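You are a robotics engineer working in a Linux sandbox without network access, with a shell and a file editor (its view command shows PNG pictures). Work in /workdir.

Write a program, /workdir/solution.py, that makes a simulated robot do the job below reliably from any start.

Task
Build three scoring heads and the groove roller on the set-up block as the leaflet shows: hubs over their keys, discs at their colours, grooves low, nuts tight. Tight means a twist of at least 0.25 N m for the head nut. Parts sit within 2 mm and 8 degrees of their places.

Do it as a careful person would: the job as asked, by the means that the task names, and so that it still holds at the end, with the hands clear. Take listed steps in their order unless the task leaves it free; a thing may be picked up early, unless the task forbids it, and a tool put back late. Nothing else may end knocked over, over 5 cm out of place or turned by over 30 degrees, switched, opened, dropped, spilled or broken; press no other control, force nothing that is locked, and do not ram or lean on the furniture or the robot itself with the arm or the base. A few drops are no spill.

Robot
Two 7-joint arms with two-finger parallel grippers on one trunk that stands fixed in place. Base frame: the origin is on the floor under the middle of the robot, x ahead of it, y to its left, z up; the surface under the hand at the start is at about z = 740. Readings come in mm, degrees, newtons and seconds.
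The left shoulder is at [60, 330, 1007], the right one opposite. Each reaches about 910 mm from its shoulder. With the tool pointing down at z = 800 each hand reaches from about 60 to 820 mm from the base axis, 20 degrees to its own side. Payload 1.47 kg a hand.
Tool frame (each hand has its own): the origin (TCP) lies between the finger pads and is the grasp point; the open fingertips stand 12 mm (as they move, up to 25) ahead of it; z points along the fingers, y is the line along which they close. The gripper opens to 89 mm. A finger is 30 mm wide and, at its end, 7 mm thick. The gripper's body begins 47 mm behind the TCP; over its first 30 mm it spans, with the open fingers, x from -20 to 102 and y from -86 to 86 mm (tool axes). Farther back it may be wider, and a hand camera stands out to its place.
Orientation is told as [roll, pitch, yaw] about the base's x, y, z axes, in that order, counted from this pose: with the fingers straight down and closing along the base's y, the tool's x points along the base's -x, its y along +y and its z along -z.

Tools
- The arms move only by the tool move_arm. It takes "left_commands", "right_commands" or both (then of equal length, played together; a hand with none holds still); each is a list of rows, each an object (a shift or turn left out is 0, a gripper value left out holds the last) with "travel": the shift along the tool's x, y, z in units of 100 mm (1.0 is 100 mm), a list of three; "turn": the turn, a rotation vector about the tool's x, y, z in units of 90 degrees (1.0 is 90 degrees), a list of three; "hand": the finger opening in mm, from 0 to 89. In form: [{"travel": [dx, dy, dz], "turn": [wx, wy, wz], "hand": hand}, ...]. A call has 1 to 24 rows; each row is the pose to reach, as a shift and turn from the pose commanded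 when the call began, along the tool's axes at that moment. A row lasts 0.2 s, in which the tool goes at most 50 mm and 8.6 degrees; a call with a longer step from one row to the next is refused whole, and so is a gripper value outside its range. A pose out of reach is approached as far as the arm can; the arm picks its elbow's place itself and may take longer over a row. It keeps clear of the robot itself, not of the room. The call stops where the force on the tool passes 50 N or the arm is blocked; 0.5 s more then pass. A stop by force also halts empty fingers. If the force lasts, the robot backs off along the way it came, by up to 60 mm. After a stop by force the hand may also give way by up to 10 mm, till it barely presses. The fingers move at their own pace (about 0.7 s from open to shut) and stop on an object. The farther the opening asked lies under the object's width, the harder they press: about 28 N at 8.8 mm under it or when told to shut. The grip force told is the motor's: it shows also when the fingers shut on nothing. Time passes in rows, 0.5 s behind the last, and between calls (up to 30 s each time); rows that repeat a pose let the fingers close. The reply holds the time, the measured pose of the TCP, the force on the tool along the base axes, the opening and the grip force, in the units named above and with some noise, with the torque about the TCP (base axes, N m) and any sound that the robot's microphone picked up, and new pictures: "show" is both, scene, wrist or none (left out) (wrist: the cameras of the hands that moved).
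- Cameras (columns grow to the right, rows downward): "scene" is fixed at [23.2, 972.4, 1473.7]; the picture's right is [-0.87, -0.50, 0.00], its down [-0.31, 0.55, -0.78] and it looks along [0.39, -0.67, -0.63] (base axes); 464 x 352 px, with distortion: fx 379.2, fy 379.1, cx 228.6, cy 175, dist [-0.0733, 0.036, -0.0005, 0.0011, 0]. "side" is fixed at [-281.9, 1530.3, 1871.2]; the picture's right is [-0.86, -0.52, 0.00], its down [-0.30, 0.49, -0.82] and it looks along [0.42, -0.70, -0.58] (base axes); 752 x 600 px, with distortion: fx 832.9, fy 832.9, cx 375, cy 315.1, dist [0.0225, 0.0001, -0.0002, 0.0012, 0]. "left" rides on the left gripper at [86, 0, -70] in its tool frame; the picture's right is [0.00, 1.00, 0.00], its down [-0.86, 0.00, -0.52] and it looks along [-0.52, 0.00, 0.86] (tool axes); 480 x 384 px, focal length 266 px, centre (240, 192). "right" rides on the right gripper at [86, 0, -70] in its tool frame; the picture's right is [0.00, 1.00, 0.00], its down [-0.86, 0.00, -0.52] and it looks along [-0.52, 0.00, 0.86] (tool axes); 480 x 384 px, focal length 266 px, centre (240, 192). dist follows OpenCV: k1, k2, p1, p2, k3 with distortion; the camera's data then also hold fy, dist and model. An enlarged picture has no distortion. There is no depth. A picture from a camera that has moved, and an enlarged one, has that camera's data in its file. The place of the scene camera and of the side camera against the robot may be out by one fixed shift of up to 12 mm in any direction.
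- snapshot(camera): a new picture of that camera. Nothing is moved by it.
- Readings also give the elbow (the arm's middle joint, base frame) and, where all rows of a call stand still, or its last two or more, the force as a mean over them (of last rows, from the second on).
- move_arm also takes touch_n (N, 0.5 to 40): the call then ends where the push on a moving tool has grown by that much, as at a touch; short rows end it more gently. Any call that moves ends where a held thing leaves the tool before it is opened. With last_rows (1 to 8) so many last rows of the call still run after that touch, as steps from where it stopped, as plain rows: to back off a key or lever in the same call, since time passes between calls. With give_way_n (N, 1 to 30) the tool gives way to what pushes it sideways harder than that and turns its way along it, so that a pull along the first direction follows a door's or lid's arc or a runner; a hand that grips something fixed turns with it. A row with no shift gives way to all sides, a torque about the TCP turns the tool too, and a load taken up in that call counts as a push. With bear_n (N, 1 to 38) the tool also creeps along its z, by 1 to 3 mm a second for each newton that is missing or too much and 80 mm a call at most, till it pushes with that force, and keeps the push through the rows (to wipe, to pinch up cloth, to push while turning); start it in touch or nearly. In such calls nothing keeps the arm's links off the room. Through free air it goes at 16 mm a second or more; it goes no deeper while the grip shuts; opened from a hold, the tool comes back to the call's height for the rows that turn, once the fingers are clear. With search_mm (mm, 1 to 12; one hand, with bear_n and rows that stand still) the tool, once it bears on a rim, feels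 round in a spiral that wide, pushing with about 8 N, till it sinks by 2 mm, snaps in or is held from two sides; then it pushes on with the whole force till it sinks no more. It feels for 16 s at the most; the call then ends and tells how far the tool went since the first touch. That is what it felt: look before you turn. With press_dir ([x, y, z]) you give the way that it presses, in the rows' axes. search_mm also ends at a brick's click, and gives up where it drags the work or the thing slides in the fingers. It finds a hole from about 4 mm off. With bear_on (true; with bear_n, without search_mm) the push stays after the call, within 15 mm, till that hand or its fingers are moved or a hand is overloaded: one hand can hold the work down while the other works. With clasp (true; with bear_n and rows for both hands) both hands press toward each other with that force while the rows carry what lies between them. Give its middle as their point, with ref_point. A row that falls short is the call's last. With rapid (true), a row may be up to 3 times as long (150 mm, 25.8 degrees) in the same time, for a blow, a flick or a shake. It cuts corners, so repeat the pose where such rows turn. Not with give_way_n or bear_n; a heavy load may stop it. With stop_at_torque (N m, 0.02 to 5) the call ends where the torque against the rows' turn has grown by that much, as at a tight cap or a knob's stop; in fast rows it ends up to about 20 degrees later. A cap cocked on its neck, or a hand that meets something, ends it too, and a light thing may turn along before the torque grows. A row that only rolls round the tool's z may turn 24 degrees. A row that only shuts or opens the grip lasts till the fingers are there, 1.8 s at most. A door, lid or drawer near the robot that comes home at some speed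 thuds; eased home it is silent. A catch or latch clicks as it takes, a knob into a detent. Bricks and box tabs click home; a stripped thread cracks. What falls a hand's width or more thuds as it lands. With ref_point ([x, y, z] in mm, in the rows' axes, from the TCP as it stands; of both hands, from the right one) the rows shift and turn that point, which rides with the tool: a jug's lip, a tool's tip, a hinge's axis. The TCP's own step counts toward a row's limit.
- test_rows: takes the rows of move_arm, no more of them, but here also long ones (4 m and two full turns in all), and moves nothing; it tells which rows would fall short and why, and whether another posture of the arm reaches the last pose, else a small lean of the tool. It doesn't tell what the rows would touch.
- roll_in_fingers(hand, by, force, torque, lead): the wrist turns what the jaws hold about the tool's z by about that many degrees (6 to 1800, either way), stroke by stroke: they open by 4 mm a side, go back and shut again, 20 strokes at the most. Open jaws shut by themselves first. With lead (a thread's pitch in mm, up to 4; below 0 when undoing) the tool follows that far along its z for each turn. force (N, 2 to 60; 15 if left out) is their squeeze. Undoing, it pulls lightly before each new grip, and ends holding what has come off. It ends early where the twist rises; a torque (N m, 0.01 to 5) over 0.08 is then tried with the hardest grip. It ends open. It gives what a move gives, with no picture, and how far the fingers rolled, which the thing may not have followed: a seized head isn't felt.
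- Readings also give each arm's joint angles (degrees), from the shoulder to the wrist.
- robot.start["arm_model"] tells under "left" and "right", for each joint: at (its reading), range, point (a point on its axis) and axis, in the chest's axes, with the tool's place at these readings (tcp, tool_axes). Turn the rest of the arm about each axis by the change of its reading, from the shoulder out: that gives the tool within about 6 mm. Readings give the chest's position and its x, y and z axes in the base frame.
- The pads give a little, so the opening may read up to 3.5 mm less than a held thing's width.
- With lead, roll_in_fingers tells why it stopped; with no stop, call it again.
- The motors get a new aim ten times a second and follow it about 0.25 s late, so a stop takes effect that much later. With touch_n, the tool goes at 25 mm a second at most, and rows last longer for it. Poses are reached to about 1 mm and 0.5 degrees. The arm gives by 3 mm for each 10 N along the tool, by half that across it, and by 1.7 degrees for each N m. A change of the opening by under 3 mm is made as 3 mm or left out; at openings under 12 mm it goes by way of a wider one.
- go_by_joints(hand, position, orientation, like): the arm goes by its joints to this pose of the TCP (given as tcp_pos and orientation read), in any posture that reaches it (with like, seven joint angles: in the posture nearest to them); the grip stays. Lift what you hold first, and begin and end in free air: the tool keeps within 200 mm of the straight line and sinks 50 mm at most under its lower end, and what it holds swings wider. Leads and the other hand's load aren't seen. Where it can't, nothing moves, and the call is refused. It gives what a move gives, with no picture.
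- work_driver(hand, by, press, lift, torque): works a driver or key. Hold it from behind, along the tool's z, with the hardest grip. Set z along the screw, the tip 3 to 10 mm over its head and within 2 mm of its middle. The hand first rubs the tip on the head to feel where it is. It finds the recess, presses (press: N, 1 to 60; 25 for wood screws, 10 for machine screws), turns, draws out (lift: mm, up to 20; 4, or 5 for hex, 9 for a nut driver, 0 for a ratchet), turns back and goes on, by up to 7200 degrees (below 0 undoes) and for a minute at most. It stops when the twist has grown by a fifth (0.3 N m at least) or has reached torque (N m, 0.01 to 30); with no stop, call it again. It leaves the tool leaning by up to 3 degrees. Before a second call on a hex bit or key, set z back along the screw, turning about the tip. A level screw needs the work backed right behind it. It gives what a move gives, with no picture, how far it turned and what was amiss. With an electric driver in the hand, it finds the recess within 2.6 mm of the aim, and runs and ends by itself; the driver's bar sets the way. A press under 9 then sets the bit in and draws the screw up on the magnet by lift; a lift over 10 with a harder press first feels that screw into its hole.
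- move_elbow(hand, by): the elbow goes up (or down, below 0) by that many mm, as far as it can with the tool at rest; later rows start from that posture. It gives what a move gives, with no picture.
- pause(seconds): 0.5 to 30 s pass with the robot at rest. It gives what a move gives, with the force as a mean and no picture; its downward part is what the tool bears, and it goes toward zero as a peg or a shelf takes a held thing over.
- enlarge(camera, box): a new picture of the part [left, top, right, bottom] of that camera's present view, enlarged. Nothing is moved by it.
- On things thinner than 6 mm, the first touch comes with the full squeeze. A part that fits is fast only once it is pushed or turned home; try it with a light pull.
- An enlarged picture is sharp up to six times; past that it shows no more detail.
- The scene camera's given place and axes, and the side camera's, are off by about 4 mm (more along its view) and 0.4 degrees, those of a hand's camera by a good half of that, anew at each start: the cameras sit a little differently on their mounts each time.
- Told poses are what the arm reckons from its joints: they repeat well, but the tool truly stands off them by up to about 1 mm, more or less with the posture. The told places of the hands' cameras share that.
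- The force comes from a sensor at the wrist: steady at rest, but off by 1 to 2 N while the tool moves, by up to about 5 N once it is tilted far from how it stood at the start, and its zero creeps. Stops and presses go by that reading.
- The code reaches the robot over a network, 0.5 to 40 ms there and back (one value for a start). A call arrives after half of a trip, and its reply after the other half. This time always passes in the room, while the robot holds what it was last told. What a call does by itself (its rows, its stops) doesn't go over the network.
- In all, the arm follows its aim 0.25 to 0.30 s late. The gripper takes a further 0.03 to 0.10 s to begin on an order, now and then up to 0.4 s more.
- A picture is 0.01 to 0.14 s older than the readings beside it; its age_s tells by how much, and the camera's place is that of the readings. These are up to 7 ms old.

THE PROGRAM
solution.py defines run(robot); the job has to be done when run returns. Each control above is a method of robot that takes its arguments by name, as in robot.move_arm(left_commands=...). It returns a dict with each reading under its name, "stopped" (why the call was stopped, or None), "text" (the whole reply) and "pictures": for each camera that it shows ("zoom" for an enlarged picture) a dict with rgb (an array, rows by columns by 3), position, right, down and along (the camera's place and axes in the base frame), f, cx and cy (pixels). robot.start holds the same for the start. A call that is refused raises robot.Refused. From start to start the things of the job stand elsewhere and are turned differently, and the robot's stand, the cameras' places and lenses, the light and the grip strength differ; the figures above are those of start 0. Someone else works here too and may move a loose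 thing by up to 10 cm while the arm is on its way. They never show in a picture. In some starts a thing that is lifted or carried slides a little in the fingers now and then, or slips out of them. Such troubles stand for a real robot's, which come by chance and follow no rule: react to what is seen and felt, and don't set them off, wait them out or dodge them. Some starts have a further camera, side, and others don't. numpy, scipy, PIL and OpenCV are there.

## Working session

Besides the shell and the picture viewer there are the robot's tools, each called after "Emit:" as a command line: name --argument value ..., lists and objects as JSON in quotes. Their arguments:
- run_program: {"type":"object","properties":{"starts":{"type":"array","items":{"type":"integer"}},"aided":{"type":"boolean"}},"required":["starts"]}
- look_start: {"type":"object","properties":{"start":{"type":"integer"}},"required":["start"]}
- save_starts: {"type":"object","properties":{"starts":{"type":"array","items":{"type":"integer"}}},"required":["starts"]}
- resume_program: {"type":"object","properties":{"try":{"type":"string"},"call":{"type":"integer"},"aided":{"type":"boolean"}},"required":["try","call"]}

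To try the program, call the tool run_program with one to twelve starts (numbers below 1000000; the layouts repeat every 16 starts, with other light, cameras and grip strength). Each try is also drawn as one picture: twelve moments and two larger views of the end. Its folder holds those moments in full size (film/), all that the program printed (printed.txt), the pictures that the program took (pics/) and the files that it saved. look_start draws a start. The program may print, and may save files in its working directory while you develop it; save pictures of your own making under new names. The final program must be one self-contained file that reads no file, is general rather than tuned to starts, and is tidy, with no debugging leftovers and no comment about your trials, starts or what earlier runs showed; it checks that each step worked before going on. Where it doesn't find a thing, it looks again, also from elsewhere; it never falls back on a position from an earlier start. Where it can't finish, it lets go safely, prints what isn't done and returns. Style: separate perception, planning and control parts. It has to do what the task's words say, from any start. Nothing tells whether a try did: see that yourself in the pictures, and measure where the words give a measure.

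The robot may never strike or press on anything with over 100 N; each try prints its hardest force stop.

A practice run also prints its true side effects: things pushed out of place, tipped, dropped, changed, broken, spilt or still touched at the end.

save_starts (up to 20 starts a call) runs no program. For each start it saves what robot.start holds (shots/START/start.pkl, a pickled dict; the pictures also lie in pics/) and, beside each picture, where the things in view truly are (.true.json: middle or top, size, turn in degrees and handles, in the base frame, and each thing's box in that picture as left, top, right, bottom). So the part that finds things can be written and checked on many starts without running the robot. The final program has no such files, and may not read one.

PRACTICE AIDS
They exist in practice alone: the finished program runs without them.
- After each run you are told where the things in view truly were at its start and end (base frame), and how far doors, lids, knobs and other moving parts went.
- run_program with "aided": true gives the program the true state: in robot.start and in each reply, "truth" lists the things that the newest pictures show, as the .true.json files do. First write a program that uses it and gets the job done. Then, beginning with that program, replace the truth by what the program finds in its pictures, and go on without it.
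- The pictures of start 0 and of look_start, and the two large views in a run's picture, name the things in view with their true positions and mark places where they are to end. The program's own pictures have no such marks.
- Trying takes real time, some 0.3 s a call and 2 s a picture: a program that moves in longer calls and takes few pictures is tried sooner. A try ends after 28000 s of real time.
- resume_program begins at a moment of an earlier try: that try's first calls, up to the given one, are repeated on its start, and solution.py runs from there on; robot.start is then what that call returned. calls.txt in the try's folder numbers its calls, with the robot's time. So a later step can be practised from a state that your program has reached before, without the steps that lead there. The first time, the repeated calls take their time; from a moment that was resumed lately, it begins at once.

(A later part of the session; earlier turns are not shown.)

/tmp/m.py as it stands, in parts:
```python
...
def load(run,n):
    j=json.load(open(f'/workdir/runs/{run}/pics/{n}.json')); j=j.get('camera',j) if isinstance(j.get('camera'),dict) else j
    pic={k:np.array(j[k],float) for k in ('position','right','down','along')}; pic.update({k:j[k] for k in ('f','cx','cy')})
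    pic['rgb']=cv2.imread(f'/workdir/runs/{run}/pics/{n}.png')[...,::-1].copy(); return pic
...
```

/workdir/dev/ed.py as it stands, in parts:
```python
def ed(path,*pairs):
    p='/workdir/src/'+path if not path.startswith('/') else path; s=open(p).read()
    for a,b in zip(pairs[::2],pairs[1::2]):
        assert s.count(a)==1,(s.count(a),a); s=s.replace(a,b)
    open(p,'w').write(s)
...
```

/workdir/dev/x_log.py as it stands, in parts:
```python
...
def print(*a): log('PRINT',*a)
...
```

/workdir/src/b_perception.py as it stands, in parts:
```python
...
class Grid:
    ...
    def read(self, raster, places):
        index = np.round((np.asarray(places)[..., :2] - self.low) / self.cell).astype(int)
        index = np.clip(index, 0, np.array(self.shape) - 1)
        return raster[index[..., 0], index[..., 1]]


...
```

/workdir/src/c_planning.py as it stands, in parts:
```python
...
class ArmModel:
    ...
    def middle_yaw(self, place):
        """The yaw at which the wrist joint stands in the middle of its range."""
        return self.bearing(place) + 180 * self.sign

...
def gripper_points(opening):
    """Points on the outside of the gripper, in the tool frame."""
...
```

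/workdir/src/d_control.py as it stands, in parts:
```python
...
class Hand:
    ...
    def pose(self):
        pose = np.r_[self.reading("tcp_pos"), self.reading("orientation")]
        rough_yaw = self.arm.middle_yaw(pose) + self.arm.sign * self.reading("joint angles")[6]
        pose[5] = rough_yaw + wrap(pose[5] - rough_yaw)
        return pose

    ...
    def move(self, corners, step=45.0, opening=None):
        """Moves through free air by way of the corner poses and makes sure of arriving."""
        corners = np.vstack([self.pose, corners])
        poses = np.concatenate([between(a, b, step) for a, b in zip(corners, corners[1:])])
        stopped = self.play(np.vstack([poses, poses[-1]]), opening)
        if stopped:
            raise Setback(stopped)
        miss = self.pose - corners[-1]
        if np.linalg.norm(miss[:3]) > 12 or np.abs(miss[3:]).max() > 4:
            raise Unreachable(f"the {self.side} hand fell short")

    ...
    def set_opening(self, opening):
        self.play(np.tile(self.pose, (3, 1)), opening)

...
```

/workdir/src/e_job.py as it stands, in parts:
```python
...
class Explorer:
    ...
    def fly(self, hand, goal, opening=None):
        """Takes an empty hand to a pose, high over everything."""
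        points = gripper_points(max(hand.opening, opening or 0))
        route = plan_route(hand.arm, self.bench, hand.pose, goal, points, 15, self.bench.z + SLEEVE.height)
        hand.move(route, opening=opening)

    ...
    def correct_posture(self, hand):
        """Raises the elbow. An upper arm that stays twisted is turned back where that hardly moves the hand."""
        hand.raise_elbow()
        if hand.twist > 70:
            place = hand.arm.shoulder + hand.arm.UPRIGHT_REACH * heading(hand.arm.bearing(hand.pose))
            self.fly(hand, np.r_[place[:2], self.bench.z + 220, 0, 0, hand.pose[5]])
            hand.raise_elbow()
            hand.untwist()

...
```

```bash
cd /workdir && python3 - <<'EOF'
exec(open('dev/ed.py').read())
ed('d_control.py',"np.linalg.norm(miss[:3]) > 12","np.linalg.norm(miss[:3]) > 20")
ed('e_job.py',
"""        points = gripper_points(max(hand.opening, opening or 0))
""",
"""        if opening and opening < hand.opening - 10:
            hand.set_opening(opening)
        points = gripper_points(max(hand.opening, opening or 0))
""",
"""            self.fly(hand, np.r_[place[:2], self.bench.z + 220, 0, 0, hand.pose[5]])
""",
"""            middle = hand.arm.middle_yaw(place)
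            yaw = np.clip(hand.pose[5], middle - 130, middle + 130)
            self.fly(hand, np.r_[place[:2], self.bench.z + 220, 0, 0, yaw])
""")
EOF
./build.sh dev/x_log.py dev/x_reach.py; python3 - <<'EOF'
import pickle,glob,numpy as np
for f in sorted(glob.glob('/workdir/shots/*/start.pkl'),key=lambda f:int(f.split('/')[-2])):
    s=pickle.load(open(f,'rb')); print(f.split('/')[-2],np.round(s['left_tcp_pos']),np.round(s['left_joint angles'])[:3],np.round(s['right_tcp_pos']),np.round(s['right_joint angles'])[:3])
EOF
```

```text
0 [ 407.  221. 1090.] [ 37. -23. -15.] [ 423. -188. 1005.] [ 81. -28. -50.]
1 [ 420.  194. 1056.] [ 67. -24. -38.] [ 401. -231. 1088.] [ 78. -37. -43.]
2 [ 447.  118. 1052.] [ 53.  -8. -22.] [ 349. -303. 1100.] [ 74. -54. -38.]
3 [ 362.  151. 1098.] [ 61. -27. -23.] [ 396. -241. 1102.] [ 77. -38. -42.]
4 [ 452.  104. 1057.] [27. -6.  2.] [ 367. -281. 1106.] [ 74. -48. -39.]
5 [ 433.  165. 1053.] [ 40. -14. -14.] [ 421. -193. 1052.] [ 82. -30. -48.]
6 [ 374.  116. 1105.] [ 60. -20. -21.] [ 409. -275. 1100.] [ 88. -49. -48.]
7 [ 384.   76. 1068.] [ 47. -13.  -8.] [ 431. -364. 1033.] [-57. -30.  42.]
8 [ 380.   95. 1106.] [ 50. -16. -11.] [ 422. -189. 1012.] [ 81. -29. -50.]
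9 [ 370.  131. 1094.] [ 61. -23. -22.] [ 422. -189. 1086.] [ 82. -28. -47.]
10 [ 457.   72. 1034.] [29. -1.  4.] [ 369. -280. 1076.] [ 72. -48. -40.]
11 [ 404.  226. 1097.] [ 36. -24. -15.] [ 442. -137. 1060.] [ 56. -11. -26.]
12 [ 390.   41. 1101.] [33. -8.  7.] [ 357. -397. 1091.] [-60. -42.  31.]
13 [ 457.  218. 1074.] [ 66. -18. -42.] [ 362. -149. 1107.] [ 57. -26. -20.]
14 [ 445.  128. 1014.] [ 52.  -9. -22.] [ 445. -358. 1043.] [-70. -33.  51.]
15 [ 442.  136. 1047.] [ 48. -10. -20.] [ 419. -197. 1079.] [ 81. -30. -46.]
```

Emit:
run_program --starts '[301,311]' --aided true

```text
start 301: the program ran to its end; ended at 1321 s after 626 calls; force stops 0; side effects: none; picture: runs/034_start301/film.png
truly, at the start (base frame, mm): head hub middle [521.0, 22.0, 754.0], turned -11.0 degrees; head washer middle [511.0, 616.0, 759.0], turned -91.0 degrees; yellow head disc middle [705.0, 515.0, 758.0], turned -91.0 degrees; head washer middle [509.0, 518.0, 759.0], turned -91.0 degrees; head hub middle [520.0, -110.0, 754.0], turned -157.0 degrees; head washer middle [508.0, 420.0, 759.0], turned -91.0 degrees; red head disc middle [704.0, 417.0, 758.0], turned -21.0 degrees; head washer middle [609.0, 614.0, 759.0], turned -91.0 degrees; head hub middle [520.0, -236.0, 754.0], turned -178.0 degrees; head washer middle [607.0, 516.0, 759.0], turned -91.0 degrees; blue head disc middle [707.0, 613.0, 758.0], turned 49.0 degrees; head washer middle [606.0, 418.0, 759.0], turned -91.0 degrees; bearing sleeve middle [531.0, 253.0, 773.0], turned 39.0 degrees; groove roller middle [751.0, -61.0, 760.0], turned -28.0 degrees; end collar middle [872.0, -192.0, 746.0], turned -63.0 degrees; head nut middle [657.0, -6.0, 761.0], turned -95.0 degrees
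truly, at the end (base frame, mm): head hub middle [647.0, 314.0, 768.0], turned -94.0 degrees; head washer middle [647.0, 126.0, 771.0], turned -149.0 degrees; yellow head disc middle [647.0, 314.0, 768.0], turned -112.0 degrees; head washer middle [647.0, 314.0, 771.0], turned -120.0 degrees; head hub middle [647.0, 220.0, 768.0], turned -93.0 degrees; head washer middle [647.0, 220.0, 765.0], turned -117.0 degrees; red head disc middle [647.0, 219.0, 768.0], turned -43.0 degrees; head washer middle [647.0, 219.0, 771.0], turned -133.0 degrees; head hub middle [647.0, 126.0, 768.0], turned -94.0 degrees; head washer middle [647.0, 126.0, 765.0], turned -138.0 degrees; blue head disc middle [647.0, 126.0, 768.0], turned -1.0 degrees; head washer middle [647.0, 314.0, 765.0], turned -108.0 degrees; bearing sleeve middle [741.0, 173.0, 787.0], turned 35.0 degrees; groove roller middle [741.0, 173.0, 787.0], turned -26.0 degrees; end collar middle [741.0, 173.0, 813.0], turned -67.0 degrees; head nut middle [647.0, 314.0, 777.0], turned -110.0 degrees

start 311: the program ran to its end; ended at 1498 s after 699 calls; force stops 0; side effects: none; picture: runs/034_start311/film.png
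truly, at the start (base frame, mm): head hub middle [461.0, -114.0, 754.0], turned 137.0 degrees; head washer middle [524.0, 475.0, 759.0], turned -95.0 degrees; yellow head disc middle [710.0, 359.0, 758.0], turned -95.0 degrees; head washer middle [515.0, 377.0, 759.0], turned -95.0 degrees; head hub middle [464.0, -202.0, 754.0], turned -143.0 degrees; head washer middle [506.0, 280.0, 759.0], turned -95.0 degrees; red head disc middle [701.0, 261.0, 758.0], turned -25.0 degrees; head washer middle [622.0, 465.0, 759.0], turned -95.0 degrees; head hub middle [489.0, -336.0, 754.0], turned -145.0 degrees; head washer middle [612.0, 368.0, 759.0], turned -95.0 degrees; blue head disc middle [719.0, 456.0, 758.0], turned 45.0 degrees; head washer middle [603.0, 270.0, 759.0], turned -95.0 degrees; bearing sleeve middle [489.0, 12.0, 773.0], turned 137.0 degrees; groove roller middle [699.0, -197.0, 760.0], turned 74.0 degrees; end collar middle [893.0, -242.0, 746.0], turned 68.0 degrees; head nut middle [607.0, -156.0, 761.0], turned -90.0 degrees
truly, at the end (base frame, mm): head hub middle [597.0, 164.0, 768.0], turned -92.0 degrees; head washer middle [597.0, -24.0, 771.0], turned -149.0 degrees; yellow head disc middle [597.0, 164.0, 768.0], turned -119.0 degrees; head washer middle [597.0, 164.0, 771.0], turned -122.0 degrees; head hub middle [597.0, 70.0, 768.0], turned -93.0 degrees; head washer middle [597.0, 70.0, 765.0], turned -117.0 degrees; red head disc middle [597.0, 70.0, 768.0], turned -51.0 degrees; head washer middle [597.0, 70.0, 771.0], turned -141.0 degrees; head hub middle [597.0, -24.0, 768.0], turned -92.0 degrees; head washer middle [597.0, -24.0, 765.0], turned -139.0 degrees; blue head disc middle [597.0, -24.0, 768.0], turned -3.0 degrees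; head washer middle [597.0, 164.0, 765.0], turned -109.0 degrees; bearing sleeve middle [691.0, 23.0, 787.0], turned 141.0 degrees; groove roller middle [691.0, 22.0, 787.0], turned 70.0 degrees; end collar middle [691.0, 22.0, 813.0], turned 33.0 degrees; head nut middle [597.0, 164.0, 777.0], turned -101.0 degrees
```

```bash
cd /workdir; for s in 301 311; do echo == $s; grep -E "PRINT|UNTWIST|after|FAIL|go_by" runs/034_start$s/log.txt | cut -c1-250; done; python3 - <<'EOF'
import pickle,numpy as np
for s in (301,311):
    d=pickle.load(open(f'runs/034_start{s}/moves.pkl','rb'))
    J=np.array([m['j1'] for m in d['moves']]); print(s,'j3',J[:,2].min(),J[:,2].max(),'j1',J[:,0].min(),J[:,0].max(),(np.abs(J[:,2])>70).sum())
EOF
```

```text
== 301
   4    8.2 UNTWIST left [524.1 301.6 959.3 0.2 0.1 46.2] [93.3 -7.0 -87.3 118.3 -7.9 62.5 -124.2]
   5   10.7   after [524.2 301.3 959.3 0.1 0.1 46.3] [43.2 -0.4 -39.6 118.5 -0.3 61.8 -130.0]
 476  950.6  PRINT Nut for the blue peg: the nut is not where it should be
 625 1317.4 PRINT All parts are fitted.
== 311
 107  142.3  PRINT Hub for the red peg: the hub is not where it should be
 393  614.8    UNTWIST right [434.0 -52.9 959.6 -0.2 -0.3 -273.5] [-77.8 1.2 114.6 118.9 -1.2 61.3 130.9]
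 394  617.9      after [434.1 -53.4 959.3 -0.2 -0.3 -273.5] [-119.2 0.6 155.7 119.0 -0.1 61.2 130.0]
 399  625.0    UNTWIST right [519.2 -255.6 960.1 0.0 0.1 -300.8] [-129.9 0.4 139.2 118.4 -0.3 62.0 130.2]
 400  628.5      after [519.0 -255.6 959.8 0.0 0.1 -300.8] [-129.6 0.4 138.9 118.5 -0.4 61.9 130.3]
 458  838.1    UNTWIST right [416.9 -628.1 960.5 0.0 0.1 -89.9] [-130.1 9.7 93.6 118.3 -10.8 62.8 -121.6]
 459  840.7      after [417.2 -627.7 960.7 -0.2 0.1 -89.8] [-60.6 -0.3 20.7 118.3 0.1 62.2 -130.1]
 465  853.3    UNTWIST right [433.0 -52.0 959.8 -0.2 0.2 -273.3] [-81.7 0.7 118.7 118.6 -1.0 61.7 130.8]
 466  856.4      after [432.9 -52.0 959.9 -0.2 0.1 -273.3] [-81.5 0.8 118.5 118.6 -1.0 61.7 130.8]
 471  863.8    UNTWIST right [519.3 -256.2 960.2 0.3 -0.1 -300.9] [-128.1 0.4 137.2 118.4 0.0 62.0 130.0]
 472  867.2      after [519.2 -256.2 960.2 0.3 -0.1 -300.9] [-127.9 0.4 137.0 118.4 0.0 62.0 130.0]
 526 1072.8    UNTWIST right [416.6 -628.5 960.5 0.0 -0.1 -89.8] [-131.6 8.1 94.5 118.5 -9.2 62.4 -123.0]
 527 1075.4      after [416.5 -628.5 960.3 -0.2 -0.1 -89.7] [-61.7 -0.4 21.8 118.5 -0.1 61.9 -130.1]
 533 1088.2    UNTWIST right [433.0 -51.4 960.0 -0.1 -0.1 -273.4] [-72.0 1.2 109.2 118.7 -1.3 61.5 131.1]
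 534 1091.1      after [432.8 -51.5 960.4 0.0 0.0 -273.5] [-90.9 0.5 127.8 118.4 -0.4 61.9 130.6]
 539 1098.3    UNTWIST right [519.3 -257.9 958.7 0.0 0.1 -301.3] [-126.2 0.4 135.3 118.7 -0.3 61.7 130.5]
 540 1101.8      after [519.2 -257.9 958.6 0.0 0.0 -301.3] [-126.0 0.4 135.1 118.7 -0.3 61.7 130.5]
 611 1338.7    UNTWIST right [416.4 -628.8 959.1 0.0 -0.1 -90.0] [-137.3 2.8 98.3 118.7 -3.2 61.6 -127.5]
 612 1341.4      after [416.0 -629.2 959.2 0.2 -0.1 -90.0] [-101.0 -1.0 60.7 118.9 1.0 61.4 -130.8]
 698 1493.7 PRINT All parts are fitted.
301 j3 -87.3 45.0 j1 -47.5 93.2 1
311 j3 -155.5 149.4 j1 -145.5 112.9 35
```

Emit:
save_starts --starts '[400,401,402,403,404,405,406,407,408,409,410,411,412,413,414,415,416,417,418,419]'

```text
shots/400: start.pkl, pics/000_scene.true.json, pics/000_right.true.json, pics/000_left.true.json, pics/000_side.true.json
shots/401: start.pkl, pics/000_scene.true.json, pics/000_right.true.json, pics/000_left.true.json, pics/000_side.true.json
shots/402: start.pkl, pics/000_scene.true.json, pics/000_right.true.json, pics/000_left.true.json, pics/000_side.true.json
shots/403: start.pkl, pics/000_scene.true.json, pics/000_right.true.json, pics/000_left.true.json, pics/000_side.true.json
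shots/404: start.pkl, pics/000_scene.true.json, pics/000_right.true.json, pics/000_left.true.json, pics/000_side.true.json
shots/405: start.pkl, pics/000_scene.true.json, pics/000_right.true.json, pics/000_left.true.json, pics/000_side.true.json
shots/406: start.pkl, pics/000_scene.true.json, pics/000_right.true.json, pics/000_left.true.json, pics/000_side.true.json
shots/407: start.pkl, pics/000_scene.true.json, pics/000_right.true.json, pics/000_left.true.json, pics/000_side.true.json
shots/408: start.pkl, pics/000_scene.true.json, pics/000_right.true.json, pics/000_left.true.json, pics/000_side.true.json
shots/409: start.pkl, pics/000_scene.true.json, pics/000_right.true.json, pics/000_left.true.json, pics/000_side.true.json
shots/410: start.pkl, pics/000_scene.true.json, pics/000_right.true.json, pics/000_left.true.json, pics/000_side.true.json
shots/411: start.pkl, pics/000_scene.true.json, pics/000_right.true.json, pics/000_left.true.json, pics/000_side.true.json
shots/412: start.pkl, pics/000_scene.true.json, pics/000_right.true.json, pics/000_left.true.json, pics/000_side.true.json
shots/413: start.pkl, pics/000_scene.true.json, pics/000_right.true.json, pics/000_left.true.json, pics/000_side.true.json
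shots/414: start.pkl, pics/000_scene.true.json, pics/000_right.true.json, pics/000_left.true.json, pics/000_side.true.json
shots/415: start.pkl, pics/000_scene.true.json, pics/000_right.true.json, pics/000_left.true.json, pics/000_side.true.json
shots/416: start.pkl, pics/000_scene.true.json, pics/000_right.true.json, pics/000_left.true.json, pics/000_side.true.json
shots/417: start.pkl, pics/000_scene.true.json, pics/000_right.true.json, pics/000_left.true.json, pics/000_side.true.json
shots/418: start.pkl, pics/000_scene.true.json, pics/000_right.true.json, pics/000_left.true.json, pics/000_side.true.json
shots/419: start.pkl, pics/000_scene.true.json, pics/000_right.true.json, pics/000_left.true.json, pics/000_side.true.json
```

Emit:
save_starts --starts '[420,421,422,423,424,425,426,427,428,429,430,431,432,433,434,435,436,437,438,439]'

```text
shots/420: start.pkl, pics/000_scene.true.json, pics/000_right.true.json, pics/000_left.true.json, pics/000_side.true.json
shots/421: start.pkl, pics/000_scene.true.json, pics/000_right.true.json, pics/000_left.true.json, pics/000_side.true.json
shots/422: start.pkl, pics/000_scene.true.json, pics/000_right.true.json, pics/000_left.true.json, pics/000_side.true.json
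shots/423: start.pkl, pics/000_scene.true.json, pics/000_right.true.json, pics/000_left.true.json, pics/000_side.true.json
shots/424: start.pkl, pics/000_scene.true.json, pics/000_right.true.json, pics/000_left.true.json, pics/000_side.true.json
shots/425: start.pkl, pics/000_scene.true.json, pics/000_right.true.json, pics/000_left.true.json, pics/000_side.true.json
shots/426: start.pkl, pics/000_scene.true.json, pics/000_right.true.json, pics/000_left.true.json, pics/000_side.true.json
shots/427: start.pkl, pics/000_scene.true.json, pics/000_right.true.json, pics/000_left.true.json, pics/000_side.true.json
shots/428: start.pkl, pics/000_scene.true.json, pics/000_right.true.json, pics/000_left.true.json, pics/000_side.true.json
shots/429: start.pkl, pics/000_scene.true.json, pics/000_right.true.json, pics/000_left.true.json, pics/000_side.true.json
shots/430: start.pkl, pics/000_scene.true.json, pics/000_right.true.json, pics/000_left.true.json, pics/000_side.true.json
shots/431: start.pkl, pics/000_scene.true.json, pics/000_right.true.json, pics/000_left.true.json, pics/000_side.true.json
shots/432: start.pkl, pics/000_scene.true.json, pics/000_right.true.json, pics/000_left.true.json, pics/000_side.true.json
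shots/433: start.pkl, pics/000_scene.true.json, pics/000_right.true.json, pics/000_left.true.json, pics/000_side.true.json
shots/434: start.pkl, pics/000_scene.true.json, pics/000_right.true.json, pics/000_left.true.json, pics/000_side.true.json
shots/435: start.pkl, pics/000_scene.true.json, pics/000_right.true.json, pics/000_left.true.json, pics/000_side.true.json
shots/436: start.pkl, pics/000_scene.true.json, pics/000_right.true.json, pics/000_left.true.json, pics/000_side.true.json
shots/437: start.pkl, pics/000_scene.true.json, pics/000_right.true.json, pics/000_left.true.json, pics/000_side.true.json
shots/438: start.pkl, pics/000_scene.true.json, pics/000_right.true.json, pics/000_left.true.json, pics/000_side.true.json
shots/439: start.pkl, pics/000_scene.true.json, pics/000_right.true.json, pics/000_left.true.json, pics/000_side.true.json
```

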